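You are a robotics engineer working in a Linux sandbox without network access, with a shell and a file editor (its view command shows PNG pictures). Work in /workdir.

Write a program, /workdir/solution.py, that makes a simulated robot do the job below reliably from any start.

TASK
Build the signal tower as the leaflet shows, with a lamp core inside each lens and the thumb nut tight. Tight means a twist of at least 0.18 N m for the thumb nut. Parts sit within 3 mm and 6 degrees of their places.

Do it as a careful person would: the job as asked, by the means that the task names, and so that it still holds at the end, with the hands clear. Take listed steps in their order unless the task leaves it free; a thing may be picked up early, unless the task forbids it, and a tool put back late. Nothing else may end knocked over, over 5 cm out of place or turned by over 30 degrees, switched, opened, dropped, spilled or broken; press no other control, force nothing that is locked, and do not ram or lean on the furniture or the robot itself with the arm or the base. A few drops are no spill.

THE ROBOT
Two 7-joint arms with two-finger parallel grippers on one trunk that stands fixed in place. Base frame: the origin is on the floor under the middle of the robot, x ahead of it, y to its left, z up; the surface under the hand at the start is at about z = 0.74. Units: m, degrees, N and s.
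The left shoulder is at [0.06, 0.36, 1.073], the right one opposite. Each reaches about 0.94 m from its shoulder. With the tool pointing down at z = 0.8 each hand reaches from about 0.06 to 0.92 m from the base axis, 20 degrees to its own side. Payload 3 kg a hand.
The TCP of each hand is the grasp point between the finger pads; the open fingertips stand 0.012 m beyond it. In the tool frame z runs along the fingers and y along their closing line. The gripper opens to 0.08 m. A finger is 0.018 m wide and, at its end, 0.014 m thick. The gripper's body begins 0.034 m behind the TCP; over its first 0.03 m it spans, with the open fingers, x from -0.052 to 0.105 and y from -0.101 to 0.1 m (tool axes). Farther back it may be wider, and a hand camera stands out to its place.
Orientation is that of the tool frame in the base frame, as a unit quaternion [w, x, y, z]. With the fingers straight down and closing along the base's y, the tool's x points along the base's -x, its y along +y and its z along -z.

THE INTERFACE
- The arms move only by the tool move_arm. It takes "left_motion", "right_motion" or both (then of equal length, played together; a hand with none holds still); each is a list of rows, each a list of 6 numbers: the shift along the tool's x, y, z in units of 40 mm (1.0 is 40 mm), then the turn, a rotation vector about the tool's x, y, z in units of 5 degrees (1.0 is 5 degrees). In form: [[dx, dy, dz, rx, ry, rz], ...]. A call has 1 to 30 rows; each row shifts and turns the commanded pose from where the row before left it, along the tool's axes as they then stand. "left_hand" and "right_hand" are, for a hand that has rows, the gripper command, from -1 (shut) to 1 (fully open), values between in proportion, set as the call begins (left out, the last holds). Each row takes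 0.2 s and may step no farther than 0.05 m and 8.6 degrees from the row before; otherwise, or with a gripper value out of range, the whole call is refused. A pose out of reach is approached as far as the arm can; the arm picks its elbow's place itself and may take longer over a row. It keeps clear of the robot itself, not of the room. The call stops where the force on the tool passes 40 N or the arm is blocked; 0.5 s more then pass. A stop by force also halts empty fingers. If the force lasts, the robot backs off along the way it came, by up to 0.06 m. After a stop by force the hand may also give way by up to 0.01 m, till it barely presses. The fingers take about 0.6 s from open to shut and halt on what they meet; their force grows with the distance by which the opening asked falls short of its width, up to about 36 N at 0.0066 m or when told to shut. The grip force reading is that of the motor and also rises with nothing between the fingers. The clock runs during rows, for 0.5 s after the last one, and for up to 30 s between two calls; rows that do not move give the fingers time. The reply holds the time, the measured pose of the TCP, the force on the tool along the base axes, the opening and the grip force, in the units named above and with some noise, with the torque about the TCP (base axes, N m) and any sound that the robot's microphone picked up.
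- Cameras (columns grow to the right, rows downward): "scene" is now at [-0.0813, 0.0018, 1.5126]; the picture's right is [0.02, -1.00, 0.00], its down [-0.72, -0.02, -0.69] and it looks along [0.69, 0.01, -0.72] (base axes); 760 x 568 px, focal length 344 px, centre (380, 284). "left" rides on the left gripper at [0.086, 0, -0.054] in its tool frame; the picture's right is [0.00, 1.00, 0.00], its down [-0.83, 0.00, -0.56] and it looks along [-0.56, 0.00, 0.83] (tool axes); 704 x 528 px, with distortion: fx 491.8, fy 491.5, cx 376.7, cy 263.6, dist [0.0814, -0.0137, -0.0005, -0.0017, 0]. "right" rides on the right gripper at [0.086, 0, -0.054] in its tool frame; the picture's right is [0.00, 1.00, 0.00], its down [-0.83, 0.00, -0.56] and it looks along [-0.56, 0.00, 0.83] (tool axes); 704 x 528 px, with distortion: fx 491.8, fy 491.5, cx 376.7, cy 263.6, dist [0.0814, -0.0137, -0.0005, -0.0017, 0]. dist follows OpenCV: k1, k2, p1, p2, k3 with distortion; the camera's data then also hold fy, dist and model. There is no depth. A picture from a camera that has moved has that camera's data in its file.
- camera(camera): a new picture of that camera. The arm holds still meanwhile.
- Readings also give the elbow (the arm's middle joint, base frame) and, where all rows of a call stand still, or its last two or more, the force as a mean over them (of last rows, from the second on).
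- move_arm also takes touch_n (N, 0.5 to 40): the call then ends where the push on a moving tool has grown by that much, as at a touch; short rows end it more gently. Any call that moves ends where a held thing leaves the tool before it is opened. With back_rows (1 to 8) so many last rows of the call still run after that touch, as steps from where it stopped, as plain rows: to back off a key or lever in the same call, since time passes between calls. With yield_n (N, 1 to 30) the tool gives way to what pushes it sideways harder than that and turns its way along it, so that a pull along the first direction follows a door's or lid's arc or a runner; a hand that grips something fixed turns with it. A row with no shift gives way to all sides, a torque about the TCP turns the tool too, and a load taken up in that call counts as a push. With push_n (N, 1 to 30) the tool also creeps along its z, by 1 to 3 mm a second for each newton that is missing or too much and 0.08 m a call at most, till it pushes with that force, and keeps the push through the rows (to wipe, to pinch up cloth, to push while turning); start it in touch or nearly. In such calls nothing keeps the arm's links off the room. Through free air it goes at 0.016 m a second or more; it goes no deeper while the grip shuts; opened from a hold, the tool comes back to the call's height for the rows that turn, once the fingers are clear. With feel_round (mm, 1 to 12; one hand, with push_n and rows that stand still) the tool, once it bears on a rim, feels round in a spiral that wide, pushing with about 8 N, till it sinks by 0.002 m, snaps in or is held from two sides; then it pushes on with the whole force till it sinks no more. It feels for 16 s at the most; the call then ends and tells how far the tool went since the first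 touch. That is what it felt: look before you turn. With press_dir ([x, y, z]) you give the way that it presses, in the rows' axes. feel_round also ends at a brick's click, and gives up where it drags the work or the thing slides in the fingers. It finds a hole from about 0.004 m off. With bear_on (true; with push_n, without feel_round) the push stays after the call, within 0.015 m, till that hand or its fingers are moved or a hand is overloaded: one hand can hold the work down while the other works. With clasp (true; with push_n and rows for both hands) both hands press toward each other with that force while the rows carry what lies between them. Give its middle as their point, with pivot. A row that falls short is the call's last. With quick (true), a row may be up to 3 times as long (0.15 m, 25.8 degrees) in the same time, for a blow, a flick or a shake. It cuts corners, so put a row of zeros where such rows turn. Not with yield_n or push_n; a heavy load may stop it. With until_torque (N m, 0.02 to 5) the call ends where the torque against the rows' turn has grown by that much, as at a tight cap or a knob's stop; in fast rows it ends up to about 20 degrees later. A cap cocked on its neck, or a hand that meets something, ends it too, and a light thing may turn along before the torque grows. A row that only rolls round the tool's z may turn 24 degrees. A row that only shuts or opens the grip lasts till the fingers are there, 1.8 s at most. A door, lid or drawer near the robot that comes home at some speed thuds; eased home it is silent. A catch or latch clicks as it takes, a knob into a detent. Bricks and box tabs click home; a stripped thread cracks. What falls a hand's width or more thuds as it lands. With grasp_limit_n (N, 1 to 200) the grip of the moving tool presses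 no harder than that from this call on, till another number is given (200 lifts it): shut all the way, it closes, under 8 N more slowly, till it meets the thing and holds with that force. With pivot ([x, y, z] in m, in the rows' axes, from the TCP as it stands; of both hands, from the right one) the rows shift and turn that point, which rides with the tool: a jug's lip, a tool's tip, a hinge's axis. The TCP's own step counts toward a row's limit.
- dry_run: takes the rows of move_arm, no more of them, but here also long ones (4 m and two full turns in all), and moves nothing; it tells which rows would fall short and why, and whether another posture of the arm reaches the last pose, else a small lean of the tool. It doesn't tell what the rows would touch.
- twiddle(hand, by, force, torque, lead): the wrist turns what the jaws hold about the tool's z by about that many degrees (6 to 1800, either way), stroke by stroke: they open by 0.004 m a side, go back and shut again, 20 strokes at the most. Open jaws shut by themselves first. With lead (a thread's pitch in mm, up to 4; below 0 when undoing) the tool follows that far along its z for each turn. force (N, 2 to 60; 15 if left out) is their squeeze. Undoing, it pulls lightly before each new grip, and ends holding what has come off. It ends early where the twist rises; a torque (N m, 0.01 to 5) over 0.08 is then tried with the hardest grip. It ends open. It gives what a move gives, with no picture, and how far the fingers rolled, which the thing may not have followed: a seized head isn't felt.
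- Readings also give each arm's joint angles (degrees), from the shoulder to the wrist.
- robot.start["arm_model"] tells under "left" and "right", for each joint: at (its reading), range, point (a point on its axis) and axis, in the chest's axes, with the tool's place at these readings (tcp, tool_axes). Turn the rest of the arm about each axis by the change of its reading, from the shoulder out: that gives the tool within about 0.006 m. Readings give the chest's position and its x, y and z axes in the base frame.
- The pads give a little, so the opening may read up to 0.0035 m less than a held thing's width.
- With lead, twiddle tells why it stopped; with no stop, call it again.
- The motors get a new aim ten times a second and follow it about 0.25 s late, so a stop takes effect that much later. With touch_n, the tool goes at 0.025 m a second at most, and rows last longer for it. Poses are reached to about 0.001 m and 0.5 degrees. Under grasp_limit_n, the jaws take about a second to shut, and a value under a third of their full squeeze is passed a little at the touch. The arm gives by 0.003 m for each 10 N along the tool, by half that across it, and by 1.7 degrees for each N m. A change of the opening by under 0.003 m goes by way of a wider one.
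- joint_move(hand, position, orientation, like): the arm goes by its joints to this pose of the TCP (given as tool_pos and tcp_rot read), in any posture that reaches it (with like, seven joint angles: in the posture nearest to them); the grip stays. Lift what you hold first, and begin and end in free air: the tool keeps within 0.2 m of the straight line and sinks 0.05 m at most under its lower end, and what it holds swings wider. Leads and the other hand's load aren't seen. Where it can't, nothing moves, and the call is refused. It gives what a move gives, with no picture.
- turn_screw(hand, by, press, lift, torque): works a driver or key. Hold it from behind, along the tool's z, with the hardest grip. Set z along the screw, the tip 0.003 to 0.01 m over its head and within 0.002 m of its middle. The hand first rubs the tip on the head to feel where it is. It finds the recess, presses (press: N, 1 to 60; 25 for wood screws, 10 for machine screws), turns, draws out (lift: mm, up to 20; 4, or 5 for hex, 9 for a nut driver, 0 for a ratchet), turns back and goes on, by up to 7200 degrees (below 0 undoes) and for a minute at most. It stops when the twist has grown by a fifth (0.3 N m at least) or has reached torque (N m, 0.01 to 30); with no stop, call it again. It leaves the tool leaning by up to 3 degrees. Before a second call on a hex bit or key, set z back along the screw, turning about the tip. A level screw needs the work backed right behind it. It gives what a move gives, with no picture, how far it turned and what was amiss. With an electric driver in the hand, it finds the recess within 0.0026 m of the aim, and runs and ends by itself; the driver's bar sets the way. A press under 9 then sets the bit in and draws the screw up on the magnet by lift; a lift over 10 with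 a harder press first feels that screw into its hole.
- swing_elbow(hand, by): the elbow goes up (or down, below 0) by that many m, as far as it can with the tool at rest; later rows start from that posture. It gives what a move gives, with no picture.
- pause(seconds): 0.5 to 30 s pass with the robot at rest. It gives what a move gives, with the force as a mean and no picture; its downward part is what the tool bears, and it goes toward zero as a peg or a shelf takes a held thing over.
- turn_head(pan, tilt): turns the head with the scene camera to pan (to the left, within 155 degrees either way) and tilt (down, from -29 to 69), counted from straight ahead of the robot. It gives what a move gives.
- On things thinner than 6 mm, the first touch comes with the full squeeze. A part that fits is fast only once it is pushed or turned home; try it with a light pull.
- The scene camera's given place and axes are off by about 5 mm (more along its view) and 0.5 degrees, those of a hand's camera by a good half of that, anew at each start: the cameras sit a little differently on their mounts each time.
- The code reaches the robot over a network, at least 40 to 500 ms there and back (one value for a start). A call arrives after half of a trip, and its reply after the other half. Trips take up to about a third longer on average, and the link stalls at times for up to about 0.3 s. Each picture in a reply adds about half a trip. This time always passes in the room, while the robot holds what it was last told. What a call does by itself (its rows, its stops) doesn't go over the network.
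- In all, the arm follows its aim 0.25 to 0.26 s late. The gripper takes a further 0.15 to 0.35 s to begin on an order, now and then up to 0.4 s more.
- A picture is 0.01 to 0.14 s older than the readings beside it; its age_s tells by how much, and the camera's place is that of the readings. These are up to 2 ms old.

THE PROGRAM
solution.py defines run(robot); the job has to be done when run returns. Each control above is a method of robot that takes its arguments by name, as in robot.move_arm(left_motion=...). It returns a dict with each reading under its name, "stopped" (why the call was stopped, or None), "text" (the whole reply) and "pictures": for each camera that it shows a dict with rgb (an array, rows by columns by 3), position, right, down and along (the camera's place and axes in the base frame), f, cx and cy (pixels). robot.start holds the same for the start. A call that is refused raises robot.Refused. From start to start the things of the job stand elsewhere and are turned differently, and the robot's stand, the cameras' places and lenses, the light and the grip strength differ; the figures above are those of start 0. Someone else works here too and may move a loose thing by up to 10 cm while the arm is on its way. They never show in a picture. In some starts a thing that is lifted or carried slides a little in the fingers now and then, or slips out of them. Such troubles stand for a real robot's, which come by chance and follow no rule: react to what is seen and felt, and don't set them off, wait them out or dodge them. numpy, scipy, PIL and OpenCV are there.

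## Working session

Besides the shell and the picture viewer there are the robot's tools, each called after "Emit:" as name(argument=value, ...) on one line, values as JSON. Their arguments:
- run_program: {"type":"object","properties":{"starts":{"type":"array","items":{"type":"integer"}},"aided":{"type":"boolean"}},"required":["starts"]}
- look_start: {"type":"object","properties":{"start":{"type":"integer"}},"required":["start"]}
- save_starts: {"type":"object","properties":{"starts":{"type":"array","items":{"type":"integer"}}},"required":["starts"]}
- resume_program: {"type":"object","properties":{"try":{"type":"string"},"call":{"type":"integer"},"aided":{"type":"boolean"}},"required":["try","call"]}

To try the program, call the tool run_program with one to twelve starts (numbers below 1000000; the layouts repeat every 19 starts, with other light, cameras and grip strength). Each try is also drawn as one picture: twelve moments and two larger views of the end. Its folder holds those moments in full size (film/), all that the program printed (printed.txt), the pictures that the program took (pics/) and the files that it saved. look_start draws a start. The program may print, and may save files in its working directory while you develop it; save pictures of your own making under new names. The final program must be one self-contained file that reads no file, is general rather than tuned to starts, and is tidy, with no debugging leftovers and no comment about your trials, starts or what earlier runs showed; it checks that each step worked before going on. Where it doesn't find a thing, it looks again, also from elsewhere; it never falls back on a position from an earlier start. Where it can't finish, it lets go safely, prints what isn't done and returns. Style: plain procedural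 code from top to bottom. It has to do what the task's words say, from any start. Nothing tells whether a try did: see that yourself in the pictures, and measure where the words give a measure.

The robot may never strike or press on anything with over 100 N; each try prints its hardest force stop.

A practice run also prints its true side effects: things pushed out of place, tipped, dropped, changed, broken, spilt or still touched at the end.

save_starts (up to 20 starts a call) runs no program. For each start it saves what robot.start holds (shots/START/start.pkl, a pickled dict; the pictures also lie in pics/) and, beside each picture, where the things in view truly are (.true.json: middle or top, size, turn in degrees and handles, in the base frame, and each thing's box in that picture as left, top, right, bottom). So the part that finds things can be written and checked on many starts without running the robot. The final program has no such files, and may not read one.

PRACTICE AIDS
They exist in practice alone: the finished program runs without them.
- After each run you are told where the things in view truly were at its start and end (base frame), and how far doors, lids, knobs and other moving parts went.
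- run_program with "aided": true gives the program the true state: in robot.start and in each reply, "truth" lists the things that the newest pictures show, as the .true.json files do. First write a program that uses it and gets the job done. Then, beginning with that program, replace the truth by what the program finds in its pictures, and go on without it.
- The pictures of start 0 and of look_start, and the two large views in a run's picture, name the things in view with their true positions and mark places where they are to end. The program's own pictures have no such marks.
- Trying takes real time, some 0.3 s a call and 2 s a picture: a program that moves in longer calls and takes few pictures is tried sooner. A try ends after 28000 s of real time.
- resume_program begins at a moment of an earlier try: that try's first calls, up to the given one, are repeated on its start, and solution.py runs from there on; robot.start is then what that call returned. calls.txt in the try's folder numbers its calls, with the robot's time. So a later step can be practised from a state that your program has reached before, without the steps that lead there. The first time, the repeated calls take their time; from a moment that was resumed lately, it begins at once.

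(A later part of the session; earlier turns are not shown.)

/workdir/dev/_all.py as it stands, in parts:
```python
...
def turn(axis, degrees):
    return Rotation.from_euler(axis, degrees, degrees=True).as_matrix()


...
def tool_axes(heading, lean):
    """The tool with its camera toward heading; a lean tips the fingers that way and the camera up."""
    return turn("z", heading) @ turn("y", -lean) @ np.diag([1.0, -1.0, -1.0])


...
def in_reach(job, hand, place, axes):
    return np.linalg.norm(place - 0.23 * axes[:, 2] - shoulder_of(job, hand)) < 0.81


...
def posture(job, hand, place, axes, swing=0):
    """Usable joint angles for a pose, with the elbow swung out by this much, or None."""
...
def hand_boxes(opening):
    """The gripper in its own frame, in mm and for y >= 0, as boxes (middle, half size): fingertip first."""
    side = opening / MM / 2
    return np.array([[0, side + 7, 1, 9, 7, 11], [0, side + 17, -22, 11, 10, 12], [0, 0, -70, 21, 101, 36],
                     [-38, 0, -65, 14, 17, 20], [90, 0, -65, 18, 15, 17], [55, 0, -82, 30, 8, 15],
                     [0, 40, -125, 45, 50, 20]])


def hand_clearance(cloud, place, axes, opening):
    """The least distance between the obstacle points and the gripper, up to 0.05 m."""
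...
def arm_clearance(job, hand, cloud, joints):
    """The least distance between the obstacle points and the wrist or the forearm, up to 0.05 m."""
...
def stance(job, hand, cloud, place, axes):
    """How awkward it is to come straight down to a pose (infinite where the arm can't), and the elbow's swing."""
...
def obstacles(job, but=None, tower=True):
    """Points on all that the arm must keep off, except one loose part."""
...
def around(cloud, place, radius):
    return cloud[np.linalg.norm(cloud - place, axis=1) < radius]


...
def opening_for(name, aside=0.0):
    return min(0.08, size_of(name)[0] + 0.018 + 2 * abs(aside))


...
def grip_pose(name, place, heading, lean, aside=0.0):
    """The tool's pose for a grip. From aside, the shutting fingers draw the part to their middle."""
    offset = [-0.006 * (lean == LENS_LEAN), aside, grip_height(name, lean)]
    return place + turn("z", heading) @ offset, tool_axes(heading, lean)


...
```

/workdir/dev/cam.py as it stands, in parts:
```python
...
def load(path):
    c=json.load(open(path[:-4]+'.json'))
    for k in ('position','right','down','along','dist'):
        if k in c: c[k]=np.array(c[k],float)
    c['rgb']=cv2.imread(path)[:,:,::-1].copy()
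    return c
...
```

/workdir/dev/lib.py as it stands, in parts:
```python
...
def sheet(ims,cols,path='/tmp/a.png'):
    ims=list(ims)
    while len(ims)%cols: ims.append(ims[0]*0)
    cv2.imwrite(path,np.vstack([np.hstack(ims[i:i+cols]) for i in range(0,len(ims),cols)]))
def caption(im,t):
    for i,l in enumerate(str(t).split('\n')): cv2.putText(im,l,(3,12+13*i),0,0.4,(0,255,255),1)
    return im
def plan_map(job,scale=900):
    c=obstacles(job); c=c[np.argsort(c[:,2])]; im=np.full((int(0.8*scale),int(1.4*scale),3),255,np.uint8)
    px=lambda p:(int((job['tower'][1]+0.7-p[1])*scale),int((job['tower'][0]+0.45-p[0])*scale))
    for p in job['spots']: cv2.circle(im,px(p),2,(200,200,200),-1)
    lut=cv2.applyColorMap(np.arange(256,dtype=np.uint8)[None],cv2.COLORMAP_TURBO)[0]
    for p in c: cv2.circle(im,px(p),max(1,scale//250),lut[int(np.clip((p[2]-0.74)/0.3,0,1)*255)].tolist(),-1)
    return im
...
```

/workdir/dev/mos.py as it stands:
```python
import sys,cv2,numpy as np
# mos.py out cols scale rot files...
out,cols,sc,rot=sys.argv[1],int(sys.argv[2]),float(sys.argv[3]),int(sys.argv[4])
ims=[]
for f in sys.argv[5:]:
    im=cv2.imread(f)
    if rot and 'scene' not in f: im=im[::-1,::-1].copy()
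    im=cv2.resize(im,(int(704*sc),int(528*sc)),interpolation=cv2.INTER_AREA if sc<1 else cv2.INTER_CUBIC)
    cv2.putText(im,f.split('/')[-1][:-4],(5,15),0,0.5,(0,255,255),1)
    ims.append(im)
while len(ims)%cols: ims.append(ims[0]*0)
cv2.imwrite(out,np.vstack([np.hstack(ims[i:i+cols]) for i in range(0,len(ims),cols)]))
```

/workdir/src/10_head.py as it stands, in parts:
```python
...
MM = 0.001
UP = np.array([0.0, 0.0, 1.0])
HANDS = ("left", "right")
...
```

```bash
cd /workdir; cat src/20_vision.py; cat dev/trace.py dev/resume.py dev/lib.py dev/build.sh
```

```text
# ---------------------------------------------------------------- pictures

def turn(axis, degrees):
    return Rotation.from_euler(axis, degrees, degrees=True).as_matrix()


def wrapped(degrees):
    return (degrees + 180) % 360 - 180


def upright(place):
    return np.array(place, float), np.eye(3)


def size_of(name):
    """A part's width and height."""
    return np.max(SHAPES[name]["outline"], axis=0) * [2 * MM, MM]


def colour_masks(rgb):
    """One mask for each colour of the job, from a picture that is balanced on the table."""
    hsv = cv2.cvtColor(cv2.GaussianBlur(rgb, (0, 0), 0.8), cv2.COLOR_RGB2HSV)
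    hue, sat, val = hsv[..., 0], hsv[..., 1], hsv[..., 2]
    blue = (hue > 185) & (hue < 240)
    masks = {"table": blue & (sat > 0.17) & (sat < 0.55) & (val > 62),
             "green": (hue > 90) & (hue < 175) & (sat > 0.35),
             "amber": (hue > 16) & (hue < 62) & (sat > 0.38),
             "red": ((hue > 325) | (hue < 14)) & (sat > 0.35),
             "white": (sat < 0.17) & (val > 135),
             "grey": (sat < 0.15) & (val > 80) & (val < 175),
             "black": ((sat < 0.17) & (val < 105)) | ((sat < 0.4) & (val < 55))}
    return {name: mask.astype(np.float32) for name, mask in masks.items()}


def remount(view, mount):
    """The view as it is with the camera shifted and turned on its mount."""
    at, axes = view["given"]
    return {**view, "at": at + axes @ mount[:3], "axes": axes @ Rotation.from_rotvec(mount[3:]).as_matrix()}


def make_view(picture, mount):
    rgb = picture["rgb"].astype(np.float32)
    blue = (rgb[..., 2] > 1.15 * rgb[..., 0]) & (rgb[..., 2] > 1.04 * rgb[..., 1]) & (rgb[..., 2] > 60)
    if blue.mean() > 0.03:
        rgb *= (TABLE_BLUE / np.median(rgb[blue], axis=0)).astype(np.float32)
    at = np.array(picture["position"], float)
    axes = Rotation.from_matrix(np.array([picture["right"], picture["down"], picture["along"]]).T).as_matrix()
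    tool_axes = axes @ CAMERA_AXES.T
    view = {"rgb": rgb, "masks": colour_masks(rgb), "given": (at, axes),
            "tool": (at - tool_axes @ CAMERA_AT, tool_axes),
            "focal": np.array([picture["f"], picture.get("fy", picture["f"])]),
            "centre": np.array([picture["cx"], picture["cy"]]), "dist": picture.get("dist", np.zeros(5))}
    return remount(view, mount)


def project(view, points):
    local = (points - view["at"]) @ view["axes"]
    depth = np.maximum(local[..., 2], 1e-3)
    x, y = np.clip(local[..., 0] / depth, -1.5, 1.5), np.clip(local[..., 1] / depth, -1.5, 1.5)
    k1, k2, p1, p2, k3 = view["dist"]
    r2 = x * x + y * y
    gain = 1 + r2 * (k1 + r2 * (k2 + r2 * k3))
    bent = np.stack([x * gain + 2 * p1 * x * y + p2 * (r2 + 2 * x * x),
                     y * gain + p1 * (r2 + 2 * y * y) + 2 * p2 * x * y], axis=-1)
    return bent * view["focal"] + view["centre"]


def sample(image, pixels):
    """The image at a 2-d array of pixel places; zero outside."""
    pixels = pixels.astype(np.float32)
    return cv2.remap(image, pixels[..., 0], pixels[..., 1], cv2.INTER_LINEAR)


def in_picture(view, pixels, margin=4):
    size = np.array(view["rgb"].shape[1::-1])
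    return np.all((pixels > margin) & (pixels < size - 1 - margin), axis=-1)


# ---------------------------------------------------------------- fitting shapes to edges

def circle(radius, height, count):
    angle = np.arange(count) * 2 * np.pi / count
    return np.stack([radius * np.cos(angle), radius * np.sin(angle), np.full(count, height)], axis=1) * MM


def normals_of(start, end):
    step = end - start
    return np.stack([step[:, 1], -step[:, 0]], axis=1) / np.maximum(np.linalg.norm(step, axis=1), 1e-9)[:, None]


def outline_points(view, circles, pose, count=72):
    """Points of a round body that lie on its outline in the picture, and the outward normals there."""
    points = np.concatenate([circle(radius, height, 96) for radius, height in circles])
    pixels = project(view, pose[0] + points @ pose[1].T)
    hull = cv2.convexHull(pixels.astype(np.float32), clockwise=False, returnPoints=False).ravel()
    after = np.roll(hull, -1)
    ends = np.concatenate([[0], np.cumsum(np.linalg.norm(pixels[after] - pixels[hull], axis=1))])
    where = np.interp((np.arange(count) + 0.5) * ends[-1] / count, ends, np.arange(len(ends)))
    side = np.minimum(where.astype(int), len(hull) - 1)
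    share = (where - side)[:, None]
    first, second = hull[side], after[side]
    return points[first] * (1 - share) + points[second] * share, normals_of(pixels[first], pixels[second])


def covered(view, pixels, circles, pose):
    """Which pixels lie on a round body or close beside it."""
    points, normals = outline_points(view, circles, pose)
    limits = np.sum(project(view, pose[0] + points @ pose[1].T) * normals, axis=1)
    return np.all(pixels @ normals.T < limits + 4, axis=-1)


def mark_points(view, points, pose):
    """The points of a circle, and its normals in the picture."""
    pixels = project(view, pose[0] + points @ pose[1].T)
    return points, normals_of(np.roll(pixels, 1, axis=0), np.roll(pixels, -1, axis=0))


def find_edges(view, pixels, normals, reach, colour=None):
    """The best edge along each normal within reach pixels, and its strength.

    With a colour, edges that have it on the inside and not on the outside are preferred."""
    steps = np.arange(-np.ceil(reach) - 3, np.ceil(reach) + 3.01, 0.5)
    lines = pixels[:, None] + steps[None, :, None] * normals[:, None]
    slope = 2 * np.linalg.norm(gaussian_filter1d(sample(view["rgb"], lines), 1.5, axis=1, order=1), axis=2)
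    merit = np.sqrt(slope) * np.exp(-0.5 * (steps / reach) ** 2) * in_picture(view, lines)
    if colour:
        member = sample(view["masks"][colour], lines)
        merit *= (0.4 + np.roll(member, 5, axis=1)) * (1.4 - np.roll(member, -5, axis=1))
    merit *= (slope >= np.roll(slope, 1, axis=1)) & (slope >= np.roll(slope, -1, axis=1))
    rows, best = np.arange(len(pixels)), merit[:, 6:-6].argmax(axis=1) + 6
    before, peak, after = (slope[rows, best + shift] for shift in (-1, 0, 1))
    offset = steps[best] + np.clip(0.25 * (before - after) / np.minimum(before - 2 * peak + after, -1e-6), -0.5, 0.5)
    return pixels + offset[:, None] * normals, peak * (merit[rows, best] > 0)


def match(view, pose, points, normals, reach, colour=None):
    """Pairs points of a body with edges in the picture."""
    edges, strength = find_edges(view, project(view, pose[0] + points @ pose[1].T), normals, reach, colour)
    return {"points": points, "normals": normals, "edges": edges, "weight": np.clip((strength - 1.5) / 4, 0, 1)}


def misfit(view, pose, pairs):
    pixels = project(view, pose[0] + pairs["points"] @ pose[1].T)
    return np.sum((pixels - pairs["edges"]) * pairs["normals"], axis=1)


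def agreement(view, pose, pairs, within=1.2):
    """The share of the points in the picture that lie on a clear edge."""
    shown = in_picture(view, project(view, pose[0] + pairs["points"] @ pose[1].T))
    good = (np.abs(misfit(view, pose, pairs)) < within) & (pairs["weight"] > 0.3) & shown
    return good.sum() / max(shown.sum(), 0.6 * len(shown))


def solve(errors_at, weights, values, scale):
    """One robust least-squares step for values that are counted in units of their prior spread."""
    errors = errors_at(values)
    slopes = np.stack([(errors_at(values + nudge) - errors) / 0.01 for nudge in np.eye(len(values)) * 0.01], axis=1)
    step = np.zeros(len(values))
    for _ in range(8):
        weighted = slopes.T * (weights / (1 + ((errors + slopes @ step) / scale) ** 2))
        step = -np.linalg.solve(weighted @ slopes + np.eye(len(values)), weighted @ errors + values)
    return values + step


def shifted(pose, change):
    return pose[0] + change[:3], Rotation.from_rotvec(change[3:6]).as_matrix() @ pose[1]


def match_shape(view, shape, pose, reach):
    pairs = [match(view, pose, *outline_points(view, shape["outline"], pose), reach, shape["colour"])]
    for radius, height in shape["marks"]:
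        points = circle(radius, height, 48 if radius > 10 else 20)
        pairs.append(match(view, pose, *mark_points(view, points, pose), min(reach, 5)))
    for radius, height in shape["creases"]:
        points, normals = mark_points(view, circle(radius, height, 60), pose)
        near = np.argsort(points @ pose[1].T @ (pose[0] - view["at"]))[:18]
        pairs.append(match(view, pose, points[near], normals[near], min(reach, 3)))
    for radius, height in shape.get("bore", []):
        points, normals = mark_points(view, circle(radius, height, 60), pose)
        far = np.argsort(points @ pose[1].T @ (view["at"] - pose[0]))[:24]
        pairs.append(match(view, pose, points[far], normals[far], reach))
    return pairs


def fit_shape(views, shape, pose, freedom, reach):
    """Fits a part's pose (middle of its underside, axes) to the views, starting within reach (m).

    Each row of freedom is one way in which the pose may change (shift, turn in radians), as long
    as it is likely to. Returns the pose and a score from 0 to 1 for how well it then agrees."""
    values = np.zeros(len(freedom))
    pixels = reach * views[0]["focal"][0] / np.linalg.norm(pose[0] - views[0]["at"])
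    for window in np.geomspace(max(pixels, 3.0), 1.5, 3 if pixels < 6 else 5):
        now = shifted(pose, values @ freedom)
        found = [(view, pairs) for view in views for pairs in match_shape(view, shape, now, window)]
        weights = np.concatenate([pairs["weight"] for _, pairs in found])

        def errors_at(x):
            trial = shifted(pose, x @ freedom)
            return np.concatenate([misfit(view, trial, pairs) for view, pairs in found])
        values = solve(errors_at, weights, values, max(0.5, window / 4))
    now = shifted(pose, values @ freedom)
    scores = np.mean([[agreement(view, now, pairs) for pairs in match_shape(view, shape, now, 2.5)]
                      for view in views], axis=0)
    return now, float(np.average(scores, weights=[0.65, 0.25, 0.1][:len(scores)]))


def freedom_of(flat, height=0.0, tilt=0.0):
    return np.diag([flat, flat, height, np.radians(tilt), np.radians(tilt), 0.0])[[flat > 0] * 2 + [height > 0]
                                                                                  + [tilt > 0] * 2 + [False]]


# ---------------------------------------------------------------- finding parts on the table

def flat_grid(low, high, step, height):
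    x, y = np.meshgrid(np.arange(low[0], high[0], step), np.arange(low[1], high[1], step), indexing="ij")
    return np.stack([x, y, np.full_like(x, height)], axis=-1)


def ring_kernel(inner, outer):
    steps = np.arange(-np.ceil(outer), np.ceil(outer) + 1)
    distance = np.hypot(*np.meshgrid(steps, steps))
    kernel = np.clip(outer + 0.5 - distance, 0, 1) * np.clip(distance - inner + 0.5, 0, 1)
    return (kernel / kernel.sum()).astype(np.float32)


def colour_contrast(view, name, pose):
    """How much of the part's top has its colour, and how much of the band round its outline has."""
    shape = SHAPES[name]
    inner, outer, height = shape["face"]
    mask = view["masks"][shape["colour"]]
    face = np.concatenate([circle(radius, height, 24) for radius in np.linspace(inner, outer, 4)[1:3]])
    band, _ = outline_points(view, [(radius + 4, level) for radius, level in shape["outline"]], pose)
    return [float(sample(mask, project(view, pose[0] + points @ pose[1].T)[None]).mean()) for points in (face, band)]


def detect(view, name, table_z, low, high):
    """Upright parts of one kind between the corners low and high, as (score, place), best first."""
    shape, step = SHAPES[name], 2.5
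    inner, outer, height = shape["face"]
    grid = flat_grid(np.array(low) - 0.06, np.array(high) + 0.06, step * MM, table_z + height * MM)
    pixels = project(view, grid)
    own, table = sample(view["masks"][shape["colour"]], pixels), sample(view["masks"]["table"], pixels)
    around = ring_kernel((outer + 4) / step, (outer + 12) / step)
    fill = cv2.filter2D(own, -1, ring_kernel(inner / step, outer / step))
    merit = (fill - 0.7 * cv2.filter2D(own, -1, around)) * (cv2.filter2D(table, -1, around) > 0.2)
    inside = np.all((grid[..., :2] >= low) & (grid[..., :2] <= high), axis=-1)
    peaks = np.argwhere((merit == maximum_filter(merit, int(outer / step) + 3)) & (merit > 0.4) & inside)
    found = []
    for row, column in sorted(peaks, key=lambda peak: -merit[tuple(peak)])[:8]:
        start = np.array([*grid[row, column, :2], table_z])
        if colour_contrast(view, name, upright(start))[1] > 0.6:
            continue
        pose, score = fit_shape([view], shape, upright(start), freedom_of(0.01, 0.002), 0.005)
        face, band = colour_contrast(view, name, pose)
        score *= min(1.0, face / 0.8) * min(1.0, 1.3 - band)
        if score > 0.45 and all(np.linalg.norm(pose[0] - place) > 0.012 for _, place in found):
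            found.append((score, pose[0]))
    return sorted(found, key=lambda item: -item[0])


LAST = []


def trace(job, what, data):
    if job is None:
        job = LAST[0]
    LAST[:] = [job]
    now = job["now"]
    if what in ("move_arm", "twiddle", "pause", "joint_move", "swing_elbow"):
        hands = [h for h in HANDS if h + "_motion" in data or data.get("hand") == h] or list(job["out"])[:1] or ["left"]
        h = hands[0]; p, R = tool_pose(job, h)
        extra = {k: (round(v, 3) if isinstance(v, float) else v) for k, v in data.items() if not k.endswith("motion")}
        heard = [l for l in now["text"].split("\n") if not l.startswith(("left joints", "right joints", "left_", "right_", "time", "chest", "head", "stopped"))]
        print("  %6.1f %s %s n=%d p=%s hd=%.0f ln=%.1f gap=%.1f F=%s T=%s q=%s %s %s %s" % (now["time"], what[:4], h[0], len(data.get(h + "_motion", [])), np.round(p * 1000, 1).tolist(),
              np.degrees(np.arctan2(R[0, 1], -R[1, 1])), np.degrees(np.arctan2(R[2, 0], -R[2, 2])), now[h + "_finger_gap"] * 1000, now[h + "_contact_force"], now[h + "_torque"][2],
              np.round(now[h + "_joint angles"]).astype(int).tolist(), extra or "", ("STOP " + now["stopped"][:110]) if now["stopped"] else "", heard or ""))
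    else:
        print("%6.1f %s %s" % (now["time"], what.upper(), " ".join("%s=%s" % (k, np.round(v, 3).tolist() if isinstance(v, (np.ndarray, float)) else v) for k, v in data.items() if k != "part")))


def checkpoint(job, index):
    import pickle
    print("===== step", index, STEPS[index][0])
    pickle.dump({k: v for k, v in job.items() if k not in ("robot", "now")}, open("job%02d.pkl" % index, "wb"))
# resume.py RUN STEP [extra.py]  -> builds solution.py that continues at that step; prints the call number
import sys,base64,zlib,re,subprocess
run,step=sys.argv[1],int(sys.argv[2])
blob=base64.b64encode(zlib.compress(open(f'/workdir/runs/{run}/job{step:02d}.pkl','rb').read())).decode()
extra=open(sys.argv[3]).read() if len(sys.argv)>3 else 'def resumed(job):\n    build(job, %d)\n'%step
open('/tmp/res.py','w').write(f'''
def run(robot):
    import pickle, zlib, base64
    job = new_job(robot); job.update(pickle.loads(zlib.decompress(base64.b64decode("{blob}"))))
    resumed(job)
'''+extra)
subprocess.run(['/workdir/dev/build.sh','dev','/tmp/res.py'])
L=open(f'/workdir/runs/{run}/printed.txt').read().split('===== step %d '%step)[0].strip().split('\n')
print(L[-3:]); t=float(L[-1].split()[0])
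for l in open(f'/workdir/runs/{run}/calls.txt'):
    w=l.split()
    if w and w[0].isdigit() and t-1<float(w[1])<t+6: print(l.strip())
import os; os.environ['OPENBLAS_NUM_THREADS']='1'; os.environ['OMP_NUM_THREADS']='1'
import glob, json, pickle, time, sys, os
_src=''.join(open(f).read() for f in sorted(glob.glob('/workdir/src/[0-9]*.py')))
exec(compile(_src,'/workdir/dev/_all.py','exec')); open('/workdir/dev/_all.py','w').write(_src)
def trace(job,w,d): pass
cv2.setNumThreads(1); np.set_printoptions(precision=4,suppress=True,linewidth=170)
def loadpic(path):
    c=json.load(open(path[:-4]+'.json')); c['rgb']=cv2.imread(path)[:,:,::-1].copy(); return c
def loadview(path,mount=np.zeros(6)): return make_view(loadpic(path),np.array(mount,float))
def draw(view,items,crop=None,scale=1,size=None):
    """items: (name,pose)"""
    im=np.clip(view['rgb'],0,255); im=(255*(im/255)**0.75).astype(np.uint8)
    x0=y0=0
    if crop is not None:
        uv=project(view,items[0][1][0]+items[0][1][1][:,2]*0.012); r=int(crop*492/np.linalg.norm(items[0][1][0]-view['at']))
        x0,y0=int(uv[0])-r,int(uv[1])-r
        im=cv2.warpAffine(im,np.float32([[1,0,-x0],[0,1,-y0]]),(2*r,2*r)); scale=size/(2*r)
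    im=cv2.resize(im,None,fx=scale,fy=scale,interpolation=cv2.INTER_CUBIC) if size is None else cv2.resize(im,(size,size),interpolation=cv2.INTER_CUBIC)
    for name,pose in items:
        for pr in match_shape(view,SHAPES[name],pose,2.5):
            uv=project(view,pose[0]+pr['points']@pose[1].T); e=misfit(view,pose,pr)
            for p,d,w in zip(uv,e,pr['weight']):
                q=((p-[x0,y0]+0.5)*scale-0.5)
                cv2.circle(im,(int(q[0]*16),int(q[1]*16)),14,(255,255,0) if abs(d)<1.2 and w>0.3 else (255,0,255),-1,cv2.LINE_AA,4)
    return im[::-1,::-1,::-1].copy()
def sheet(ims,cols,path='/tmp/a.png'):
    ims=list(ims)
    while len(ims)%cols: ims.append(ims[0]*0)
    cv2.imwrite(path,np.vstack([np.hstack(ims[i:i+cols]) for i in range(0,len(ims),cols)]))
def caption(im,t):
    for i,l in enumerate(str(t).split('\n')): cv2.putText(im,l,(3,12+13*i),0,0.4,(0,255,255),1)
    return im
def plan_map(job,scale=900):
    c=obstacles(job); c=c[np.argsort(c[:,2])]; im=np.full((int(0.8*scale),int(1.4*scale),3),255,np.uint8)
    px=lambda p:(int((job['tower'][1]+0.7-p[1])*scale),int((job['tower'][0]+0.45-p[0])*scale))
    for p in job['spots']: cv2.circle(im,px(p),2,(200,200,200),-1)
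    lut=cv2.applyColorMap(np.arange(256,dtype=np.uint8)[None],cv2.COLORMAP_TURBO)[0]
    for p in c: cv2.circle(im,px(p),max(1,scale//250),lut[int(np.clip((p[2]-0.74)/0.3,0,1)*255)].tolist(),-1)
    return im
def pics_at(r,tag):
    """pictures belonging to trace lines with this tag: (step name, time, file)"""
    calls=[l.split() for l in open(f'runs/{r}/calls.txt') if l.split() and l.split()[0].isdigit()]
    cams=[float(w[1]) for w in calls if w[3]=='camera']
    files=sorted(f for f in glob.glob(f'runs/{r}/pics/*.png') if '/000_' not in f)
    assert len(files)==len(cams),(len(files),len(cams))
    out=[]
    for l in open(f'runs/{r}/printed.txt'):
        if l.startswith('====='): step=l.strip().split(' ',3)[3]
        if tag in l and 'WIDE' not in l:
            t=float(l.split()[0]); out.append((step,t,files[int(np.searchsorted(cams,t-0.01))]))
    return out
#!/bin/bash
# build.sh dev|final
cd /workdir
if [ "$1" = final ]; then cat src/[0-9]*.py | grep -v '#D$' > solution.py; else cat src/[0-9]*.py dev/trace.py $2 > solution.py; fi
python -m pyflakes solution.py 2>/dev/null; python -c "import ast;ast.parse(open('/workdir/solution.py').read())"; wc -l solution.py
```

```bash
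cd /workdir; cat > /tmp/t8.py <<'E'
exec(open('/workdir/dev/lib.py').read())
ims=[]
for s in sys.argv[1:]:
    job=pickle.load(open(f'/tmp/job_{s}.pkl','rb'))
    print(s,job['tower'],[(p['name'],((p['place']-job['tower'])[:2]*1000).round().astype(int).tolist()) for p in job['loose']], [((p-job['tower'])*1000).round() for p,a in job['leaflet']])
    ims.append(caption(plan_map(job,600),s))
sheet(ims,2)
E
python3 /tmp/t8.py 11 12 5 6; (timeout 570 python3 dev/t_plan.py 13 14 15 18 > /tmp/p3.txt &) ; ls runs | tail -30
```

```text
11 [0.6977 0.1752 0.7398] [('divider disc', [-34, -281]), ('divider disc', [-41, -108]), ('top cover', [-28, 166]), ('lamp core', [48, 144]), ('lamp core', [97, -10]), ('red lens', [8, -191]), ('orange lens', [88, 255]), ('buzzer', [-112, -199]), ('lamp core', [-132, 83]), ('thumb nut', [-65, 96]), ('green lens', [83, 69])] [array([138., -32.,   0.])]
12 [ 0.6479 -0.1248  0.7396] [('top cover', [26, 239]), ('divider disc', [-113, -9]), ('divider disc', [93, -20]), ('lamp core', [-46, 119]), ('buzzer', [-14, -145]), ('lamp core', [96, 54]), ('thumb nut', [59, -97]), ('orange lens', [-112, 147]), ('lamp core', [98, 316]), ('red lens', [-103, -217]), ('green lens', [63, -226])] [array([150.,   4.,   0.])]
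5 [0.648  0.0246 0.7396] [('divider disc', [-126, 40]), ('divider disc', [-124, -204]), ('top cover', [228, 260]), ('lamp core', [82, 21]), ('lamp core', [-37, -65]), ('lamp core', [62, 159]), ('orange lens', [-126, 207]), ('red lens', [-37, -288]), ('thumb nut', [32, 92]), ('buzzer', [-10, -172]), ('green lens', [42, -81])] [array([146.,   0.,   0.])]
6 [0.6486 0.1248 0.7401] [('divider disc', [-93, -110]), ('divider disc', [-140, -18]), ('top cover', [-83, 150]), ('lamp core', [37, 208]), ('lamp core', [199, 260]), ('red lens', [11, 142]), ('green lens', [21, -251]), ('lamp core', [-25, -83]), ('orange lens', [41, 324]), ('thumb nut', [113, -243]), ('buzzer', [-139, -193])] [array([146.,   0.,   0.])]
002_start0
003_start0
004_start0
006_start0
007_start0
008_start0
009_start1
009_start2
009_start3
009_start5
010_start5
011_start10
011_start11
011_start12
011_start13
011_start14
011_start15
011_start18
011_start4
011_start6
011_start7
011_start8
011_start9
012_start14
013_start14
014_start14
```

View /tmp/a.png

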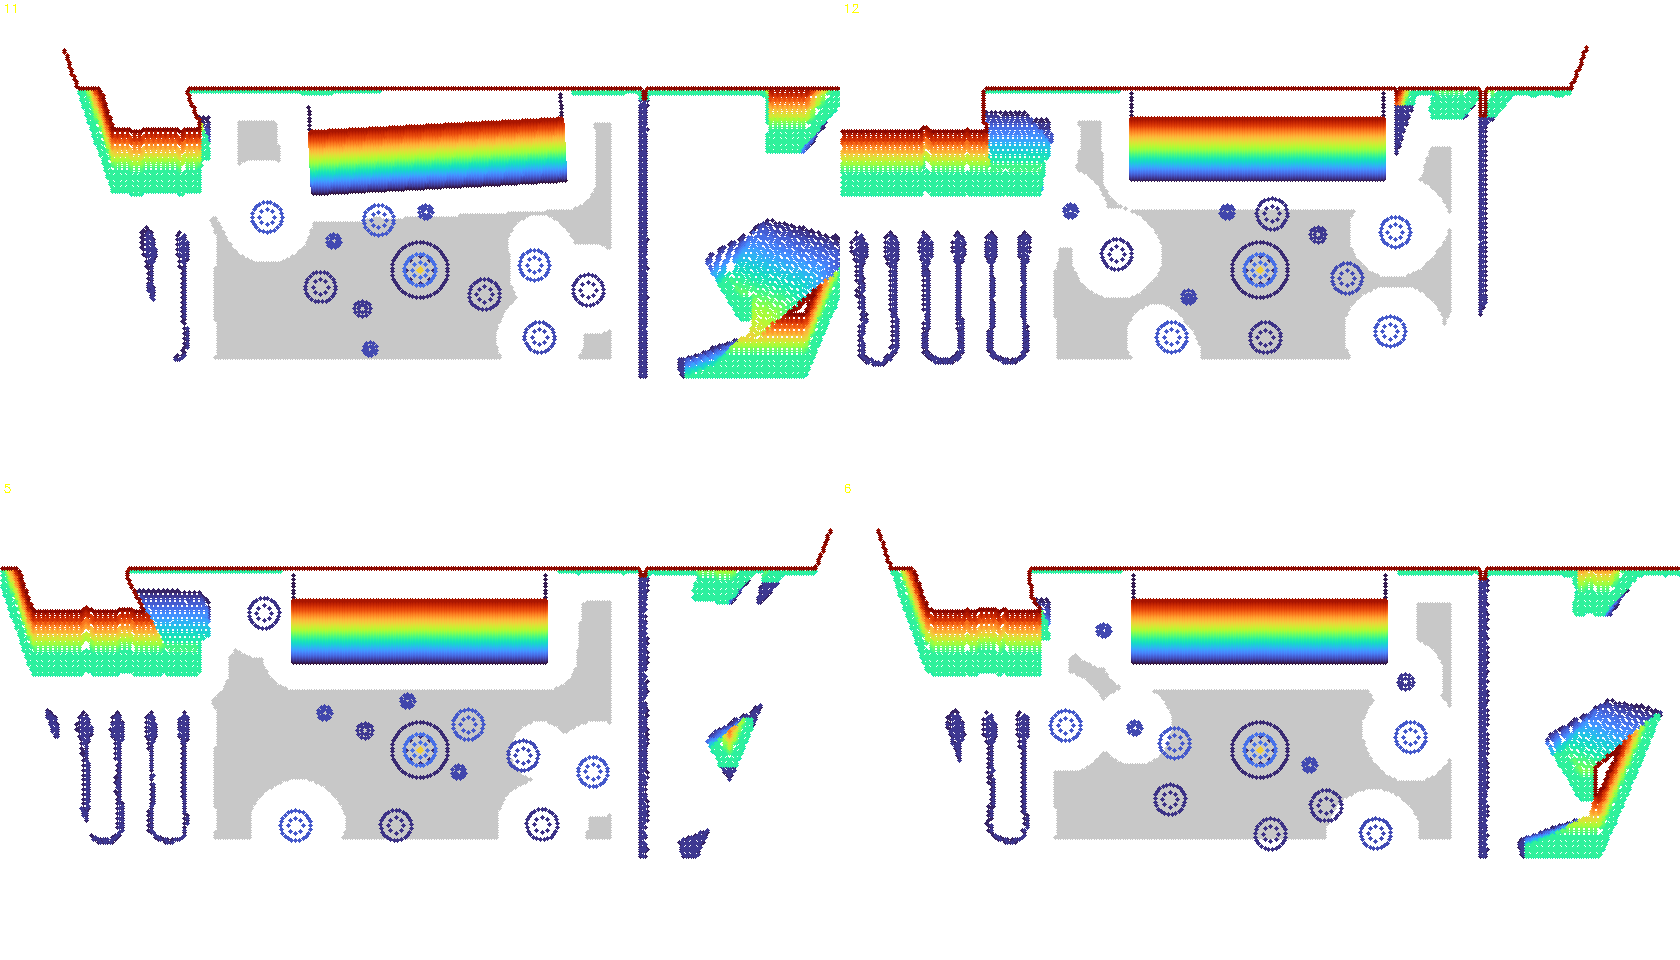

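```bash
cd /workdir; cat > /tmp/t9.py <<'E'
exec(open('/workdir/dev/lib.py').read())
job=pickle.load(open(f'/tmp/job_11.pkl','rb')); job['step']=0; job['stack']=0.04
part=[p for p in job['loose'] if abs(p['place'][0]-job['tower'][0]-0.097)<0.003][0]
job['loose']=[p for p in job['loose'] if p['name']!='green lens']
cloud=obstacles(job,but=part); near=around(cloud,part['place']+0.05*UP,0.19); name='lamp core'
res=[]
for lean in (0,10,-10,20,-20,30,-30,40,-40,50,62):
  for heading in range(0,360,5):
    for aside in (0,0.025,-0.025):
        pose=grip_pose(name,part['place'],heading,lean,aside)
        if not in_reach(job,'left',*pose): continue
        r=hand_clearance(near,*pose,opening_for(name,aside))
        if r<0.003: continue
        best=(-1,None,None)
        for swing in (0,30,-30,60,-60,90,-90):
            q=posture(job,'left',*pose,swing)
            if q is not None:
                a=arm_clearance(job,'left',cloud,q)
                if a>best[0]: best=(a,swing,q)
        res.append((min(r,best[0]),r,best[0],lean,heading,aside,best[1],best[2]))
res.sort(key=lambda x:-x[0])
for x in res[:25]: print(np.round(np.array(x[:3])*1000,1),x[3:7],None if x[7] is None else x[7].round(), stance(job,'left',cloud,*grip_pose(name,part['place'],x[4],x[3],x[5])))
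E
time python3 /tmp/t9.py; cat /tmp/p3.txt; grep -v "^  .* move " runs/011_start11/printed.txt | grep -v "SETTLED\|STOCK\|ROD" | cut -c1-200 | tail -20
```

```text
[3.5 5.7 3.5] (-10, 175, -0.025, 60) [-26.  79.  60.  74. -77.  57.  40.] (inf, 0)
[ 2.5 11.3  2.5] (-10, 170, -0.025, 60) [-26.  80.  60.  74. -76.  57.  34.] (inf, 0)
[2.1 7.3 2.1] (-10, 205, -0.025, 60) [-25.  78.  60.  76. -80.  62.  73.] (inf, 0)
[1.2 8.1 1.2] (-10, 165, -0.025, 60) [-25.  80.  60.  73. -75.  56.  28.] (inf, 0)
[1.  7.1 1. ] (-10, 210, -0.025, 60) [-25.  78.  60.  76. -80.  62.  78.] (inf, 0)
[-2.9  3.3 -2.9] (0, 215, -0.025, 60) [-22.  79.  60.  69. -68.  67.  74.] (inf, 0)
[-3.5  6.8 -3.5] (0, 210, -0.025, 60) [-22.  79.  60.  69. -68.  67.  69.] (inf, 0)
[-4.2  7.3 -4.2] (0, 205, -0.025, 60) [-22.  80.  60.  68. -68.  67.  64.] (inf, 0)
[-4.9  4.7 -4.9] (0, 195, 0.025, -60) [ 45.  83. -60.  55.  66.  70.  11.] (inf, 0)
[-5.2  7.5 -5.2] (0, 190, 0.025, -60) [ 45.  83. -60.  56.  66.  70.   6.] (inf, 0)
[-5.4 10.3 -5.4] (0, 185, 0.025, -60) [ 46.  83. -60.  57.  66.  70.   1.] (inf, 0)
[-5.5 12.1 -5.5] (0, 180, 0.025, -60) [ 47.  83. -60.  58.  66.  69.  -5.] (inf, 0)
[-5.6  8.4 -5.6] (0, 175, 0.025, -60) [ 47.  82. -60.  59.  67.  69. -10.] (inf, 0)
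[-5.9  3.4 -5.9] (-10, 145, 0.025, 60) [-24.  79.  60.  76. -73.  55.  11.] (inf, 0)
[-6.6  6.1 -6.6] (-10, 160, 0, 60) [-24.  80.  60.  73. -75.  56.  24.] (inf, 0)
[-9.1 10.1 -9.1] (-10, 200, 0.025, -60) [ 52.  82. -60.  66.  66.  57.  14.] (inf, 0)
[-9.4 15.2 -9.4] (-10, 195, 0.025, -60) [ 53.  82. -60.  67.  68.  57.   8.] (inf, 0)
[-9.5  5.7 -9.5] (0, 175, -0.025, 60) [-20.  81.  60.  63. -67.  68.  31.] (inf, 0)
[-10.   17.7 -10. ] (-10, 190, 0.025, -60) [ 53.  81. -60.  68.  69.  56.   2.] (inf, 0)
[-10.3   4.2 -10.3] (0, 170, -0.025, 60) [-19.  81.  60.  62. -67.  69.  26.] (inf, 0)
[-10.6  13.3 -10.6] (-10, 185, 0.025, -60) [ 54.  81. -60.  70.  71.  56.  -4.] (inf, 0)
[-11.2   3.9 -11.2] (0, 205, 0, -60) [ 47.  82. -60.  61.  67.  69.  17.] (inf, 0)
[-11.2   9.4 -11.2] (0, 200, 0, -60) [ 47.  82. -60.  61.  67.  69.  12.] (inf, 0)
[-11.2   9.6 -11.2] (0, 195, 0, -60) [ 47.  82. -60.  61.  67.  69.   7.] (inf, 0)
[-11.2   8.6 -11.2] (0, 190, 0, -60) [ 47.  82. -60.  61.  67.  69.   2.] (inf, 0)
 257.3 PLAN ORANGE LENS cost=121.048 hand=left lean=62 heading=40 goal heading=60 at=[0.786, 0.43, 0.74]
 264.9 LAST LOOK moved=[-1.503, -0.651, 0.718] scores=[0.99]
 277.4 IN HAND score=0.871 shift=[0.421, -0.054, 0.253] tilt=-0.012
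 285.1 IN HAND score=0.755 shift=[-0.017, -0.018, -0.074] tilt=-0.242
 288.4 LENS DOWN over seat=-0.08
 292.2 SEAT score=0.92 off=[-0.546, -0.414, -0.337] tilt=0.604
===== step 5 divider disc
 292.2 PLAN DIVIDER DISC cost=46.224 hand=left lean=0 heading=110 goal heading=120 at=[0.657, 0.068, 0.74]
 299.8 LAST LOOK moved=[0.197, 0.458, 0.781] scores=[0.98, 0.66]
 310.1 IN HAND score=0.827 shift=[0.286, 0.099, -0.849] tilt=0.56
 317.5 THREADED under tip=45.154
 319.9 SEAT score=0.851 off=[-0.312, -0.365, 0.025] tilt=0.43
===== step 6 lamp core
Step 7, lamp core: no lamp core was found where a hand can take it
Step 7, lamp core: no lamp core was found where a hand can take it
Step 7, lamp core: no lamp core was found where a hand can take it
 399.9 PLAN LAMP CORE cost=268.474 hand=right lean=-15 heading=200 goal heading=220 at=[0.838, -0.049, 0.74]
 418.0 LAST LOOK moved=[-0.363, -0.27, 0.205] scores=[0.16]
Step 7, lamp core: the lamp core is no longer where it was
Not done: the lamp core could not be put in place
real	0m10.572s
user	0m10.243s
sys	0m0.088s
```

```bash
cd /workdir; cat /tmp/p3.txt; cat > /tmp/t10.py <<'E'
exec(open('/workdir/dev/lib.py').read())
job=pickle.load(open(f'/tmp/job_5.pkl','rb')); job['step']=9; job['stack']=0.16
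part=[p for p in job['loose'] if p['name']=='top cover'][0]
job['loose']=[part]
cloud=obstacles(job,but=part); near=around(cloud,part['place']+0.05*UP,0.2); print(len(near))
corners=np.array(list(product((-1,1),repeat=3)))
res=[]
for lean,roll,heading,op in product(range(-40,71,10),range(-50,51,10),range(0,360,10),(0,0.08)):
    axes=tool_axes(heading,lean)@turn('x',roll)
    b=hand_boxes(op); pts=(b[:,None,:3]+corners*b[:,None,3:]); pts=np.concatenate([pts,pts*[1,-1,1]],1)*MM@axes.T
    for s in ((0,1) if op else (0,)):
        tip=axes@np.array([0,(op/2+0.007)*(1,-1)[s]*(op>0),0.012])
        low=pts[0,8*s:8*s+8,2].min() if op else pts[0,:,2].min()
        place=part['place']+[-0.008,0,0]-tip*[1,1,0]+UP*(0.013-low)
        floor=place[2]+pts[...,2].min()-job['table']
        if floor<0.006 or not in_reach(job,'left',place,axes): continue
        r=hand_clearance(near,place,axes,op)
        if r>0.006: res.append((r,lean,roll,heading,op,s,place,axes))
res.sort(key=lambda x:-x[0]); print(len(res))
n=0
for r,lean,roll,heading,op,s,place,axes in res:
    c=stance(job,'left',cloud,place,axes)
    if c[0]<np.inf:
        print(round(r*1000,1),lean,roll,heading,op,s,c); n+=1
        if n>25: break
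E
time python3 /tmp/t10.py
```

```text
13 worst 172  73s 2:divider disc@[91, 36] c=171 l h180 l15 a0 | 6:lamp core@[-63, -34] c=153 l h30 l45 a0
3521
1
9.1 10 0 250 0.08 1 (np.float64(10.111081211342267), 0)
real	0m11.215s
user	0m10.924s
sys	0m0.084s
```

```bash
cd /workdir; ls runs/010_start5/pics | head -20; ls runs/010_start5; python3 dev/mos.py /tmp/a.png 2 1 0 runs/010_start5/pics/000_scene.png; python3 - <<'E'
import cv2,glob,numpy as np
fs=sorted(f for f in glob.glob('/workdir/runs/010_start5/pics/*left.png') if '/000_' not in f)[:2]
s=cv2.imread('/workdir/runs/010_start5/pics/000_scene.png'); s=cv2.resize(s[60:324,150:502],(704,528),interpolation=cv2.INTER_CUBIC)
ims=[s]+[cv2.imread(f) for f in fs]+[s*0]
cv2.imwrite('/tmp/a.png',np.vstack([np.hstack(ims[:2]),np.hstack(ims[2:])]))
E
cat dev/truegeo.py; python3 - <<'E'
import json,glob
f=glob.glob('/workdir/shots/5/**/*scene*.true.json',recursive=True); print(f)
for t in json.load(open(f[0])): print({k:v for k,v in t.items() if k!='box'}) if isinstance(t,dict) else print(t)
E
```

```text
000_left.json
000_left.png
000_right.json
000_right.png
000_scene.json
000_scene.png
004_left.json
004_left.png
007_left.json
007_left.png
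009_left.json
009_left.png
011_left.json
011_left.png
014_left.json
014_left.png
015_scene.json
015_scene.png
calls.txt
film
film.png
pics
printed.txt
solution.py
def box_pts(lo,hi,step=6):
    g=[np.linspace(a,b,max(2,int((b-a)/step)+1)) for a,b in zip(lo,hi)]
    P=np.stack(np.meshgrid(*g,indexing='ij'),-1).reshape(-1,3)
    keep=np.any((P==np.array(lo,float))|(P==np.array(hi,float)),axis=1); return P[keep]
def true_cloud(base,leaf=(0,0),slope=2.75):
    C=[box_pts((300,-400,0),(301,600,400),10),box_pts((126,365,0),(186,600,76)),box_pts((186,350,0),(204,600,72)),box_pts((204,350,0),(244,600,4)),box_pts((200,425,125),(206,600,400))]
    C.append(body_points(np.array([0.164,0.393,0.076]),0.034,0.028)*1000); C.append(body_points(np.array([0.164,0.393,0.1]),0.005,0.014)*1000); C.append(body_points(np.array([0.164,0.453,0.076]),0.03,0.035)*1000)
    z,y=np.meshgrid(np.linspace(0,287,60),np.linspace(-210,210,71))
    for d in (0,4): C.append(np.stack([146+d+z/slope+leaf[0],y+leaf[1],z],-1).reshape(-1,3))
    C.append(box_pts((147+leaf[0],-210+leaf[1],0),(292+leaf[0],210+leaf[1],5),10))
    return np.concatenate(C)/1000+base
['/workdir/shots/5/pics/000_scene.true.json']
time_s
things
```

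View /tmp/a.png

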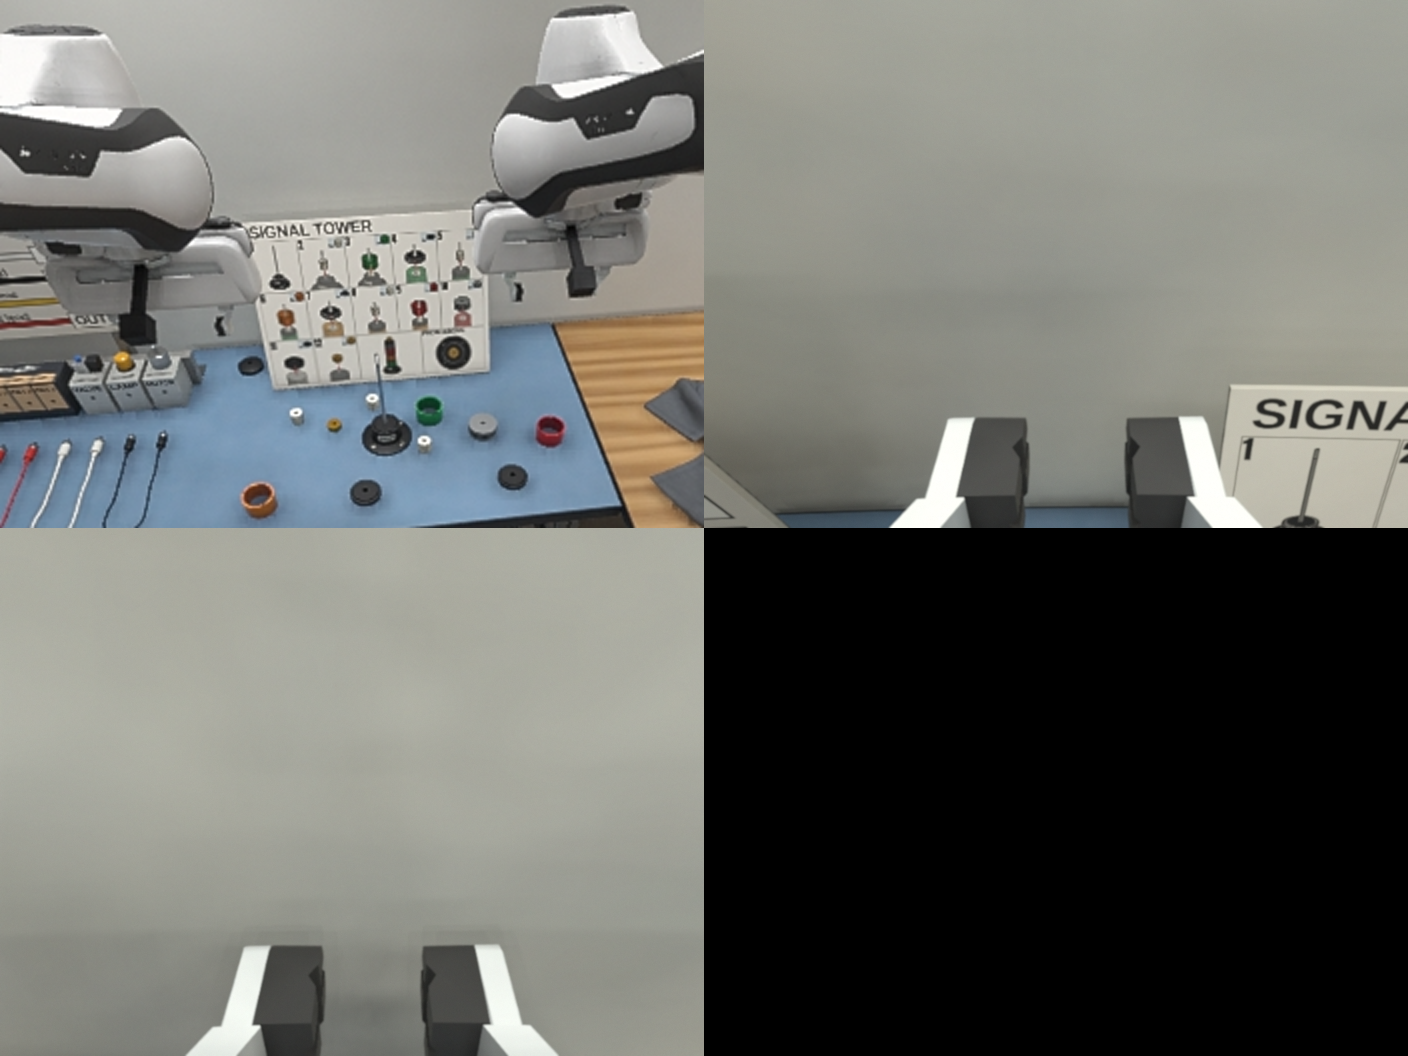

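```bash
cd /workdir; cat /tmp/p3.txt; cat > /tmp/t9.py <<'E'
exec(open('/workdir/dev/lib.py').read())
corners=np.array(list(product((-1,1),repeat=3)))
for s,rel in (('11',0.097),('6',0.199),('4',0.087),('12',0.096)):
  job=pickle.load(open(f'/tmp/job_{s}.pkl','rb')); job['step']=0; job['stack']=0.04
  part=[p for p in job['loose'] if abs(p['place'][0]-job['tower'][0]-rel)<0.002 and p['name']=='lamp core'][0]
  job['loose']=[p for p in job['loose'] if p['name']!='green lens']
  cloud=obstacles(job,but=part); near=around(cloud,part['place']+0.05*UP,0.19); name='lamp core'
  res=[]
  for lean,heading,roll in product((0,10,-10,20,-20,-30,30,45),range(0,360,10),(-25,-20,-15,-10,0,10,15,20,25)):
        axes=tool_axes(heading,lean)@turn('x',roll); op=0.034
        b=hand_boxes(op); pts=(b[:,None,:3]+corners*b[:,None,3:]); pts=np.concatenate([pts,pts*[1,-1,1]],1)*MM@axes.T
        h=max(0.021,0.002-pts[0,:,2].min(),0.004-pts[1:,:,2].min())
        if h>0.026: continue
        pose=part['place']+UP*h,axes
        r=None
        for hand in HANDS:
          if not in_reach(job,hand,*pose): continue
          r=r or hand_clearance(near,*pose,op)
          if r<0.008: continue
          best=(-1,None,None)
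          for swing in (0,30,-30,60,-60):
            q=posture(job,hand,*pose,swing)
            if q is not None:
                a=arm_clearance(job,hand,cloud,q)
                if a>best[0]: best=(a,swing,q)
          res.append((min(r,best[0]),r,best[0],h,lean,heading,roll,best[1],best[2],hand,pose))
  res.sort(key=lambda x:-x[0]); print(s)
  for x in res[:10]: print(np.round(np.array(x[:4])*1000,1),x[4:8],None if x[8] is None else x[8].round(),x[9], stance(job,x[9],cloud,*x[10]))
E
time python3 /tmp/t9.py
```

```text
13 worst 172  73s 2:divider disc@[91, 36] c=171 l h180 l15 a0 | 6:lamp core@[-63, -34] c=153 l h30 l45 a0
14 worst 152  27s 7:red lens@[-9, -318] c=152 r h280 l62 a0 | 10:MOVE thumb nut@[-19, 81] c=118 l h95 l-30 a0
11
[12.4 12.4 13.9 23.9] (0, 210, 20, 60) [-29.  81.  60.  77. -64.  45.  67.] left (inf, 0)
[11.7 11.7 17.1 26. ] (0, 220, 25, 60) [-32.  82.  60.  81. -71.  37.  81.] left (np.float64(128.3774451840138), 60)
[10.8 10.8 20.2 26. ] (0, 180, -25, -30) [ 34.  76. -30.  47.   7.  69.  20.] left (np.float64(83.4425386706891), -60)
[10.7 14.4 10.7 25.1] (-10, 190, -20, -60) [ 51.  83. -60.  61.  44.  62.  19.] left (inf, 0)
[ 8.6  9.6  8.6 23.9] (0, 180, -20, -30) [ 35.  73. -30.  53.  11.  65.  17.] left (np.float64(206.79384219222408), -60)
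[ 8.   9.8  8.  25.1] (-10, 180, -20, -60) [ 54.  83. -60.  66.  47.  56.   7.] left (inf, 0)
[ 2.5  9.4  2.5 21.6] (0, 210, 15, 60) [-26.  81.  60.  74. -65.  50.  68.] left (inf, 0)
[ 1.6  8.6  1.6 21. ] (-10, 210, 10, 60) [-26.  80.  60.  76. -80.  52.  77.] left (inf, 0)
[ 0.9 14.8  0.9 22.9] (-10, 190, -15, -60) [ 52.  82. -60.  65.  51.  59.  14.] left (inf, 0)
[ 0.3  9.   0.3 22.9] (-10, 210, 15, 60) [-28.  80.  60.  79. -80.  46.  77.] left (inf, 0)
6
4
[25.4 25.4 25.8 23.9] (0, 170, -20, -30) [ 37.  80. -30.  39.  11.  70.  15.] left (np.float64(66.85245820235204), -30)
[20.4 20.4 31.3 26. ] (0, 160, -25, -30) [ 41.  76. -30.  48.   5.  63.   9.] left (np.float64(33.90420012441663), 0)
[20.4 20.4 50.  26. ] (0, 160, -25, 30) [ 15.  81.  30.  44. -15.  41.  46.] right (np.float64(37.401934180945986), 0)
[17.9 17.9 31.5 25.1] (-10, 170, -20, -60) [ 57.  84. -60.  60.  46.  57.   5.] left (np.float64(32.21496025740312), -60)
[17.9 17.9 50.  25.1] (-10, 170, -20, 30) [ 15.  80.  30.  47. -26.  38.  43.] right (np.float64(36.48668894740091), 0)
[16.9 16.9 21.5 22.9] (-10, 170, -15, -60) [ 57.  84. -60.  62.  53.  56.   0.] left (np.float64(98.3166303119701), -60)
[16.9 16.9 49.5 22.9] (-10, 170, -15, 30) [ 18.  82.  30.  40. -30.  45.  46.] right (np.float64(40.72277088401479), 0)
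[16.1 16.1 28.2 25.1] (-10, 190, -20, -30) [ 39.  78. -30.  44.   9.  66.  39.] left (np.float64(48.95133789900701), -30)
[16.  16.  19.9 23.9] (0, 160, -20, -30) [ 41.  75. -30.  52.  11.  61.   5.] left (np.float64(52.85476774123602), -60)
[15.7 15.7 21.5 25.1] (-10, 180, -20, -30) [ 42.  73. -30.  55.   8.  57.  29.] left (np.float64(42.356456232638806), -60)
12
[21.3 21.3 50.  26. ] (0, 180, 25, 30) [11. 73. 30. 59. -7. 42. 24.] left (np.float64(4.471351654294029), 0)
[21.3 21.3 50.  26. ] (0, 180, 25, -30) [ 43.  73. -30.  53.   8.  70.  27.] right (np.float64(16.605222568686855), 0)
[20.9 20.9 50.  26. ] (0, 200, 25, 30) [ 10.  70.  30.  68. -17.  30.  51.] left (np.float64(21.401041651428088), 0)
[20.9 20.9 48.  26. ] (0, 200, 25, -60) [ 63.  82. -60.  66.  42.  62.  -5.] right (np.float64(0.28517209937410465), 0)
[20.6 20.6 50.  26. ] (0, 190, 25, 30) [ 11.  71.  30.  64. -11.  35.  36.] left (np.float64(11.660543538699393), 0)
[20.6 20.6 50.  26. ] (0, 190, 25, -60) [ 59.  83. -60.  59.  41.  69.   6.] right (0.0, 0)
[19.4 19.4 50.  25.1] (10, 200, 20, 30) [ 13.  75.  30.  54. -10.  48.  48.] left (np.float64(13.419388052140903), 0)
[19.4 19.4 50.  25.1] (10, 200, 20, -60) [ 53.  85. -60.  50.  44.  78.  -7.] right (np.float64(23.693140358240996), 0)
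[19.1 19.1 50.  25.1] (-10, 170, 20, 30) [ 11.  71.  30.  64. -17.  35.  20.] left (np.float64(13.768968500881794), 0)
[19.1 19.1 44.5 25.1] (-10, 170, 20, -60) [ 61.  82. -60.  64.  44.  65.  25.] right (np.float64(2.9983329066866307), 0)
real	0m33.306s
user	0m32.595s
sys	0m0.068s
```

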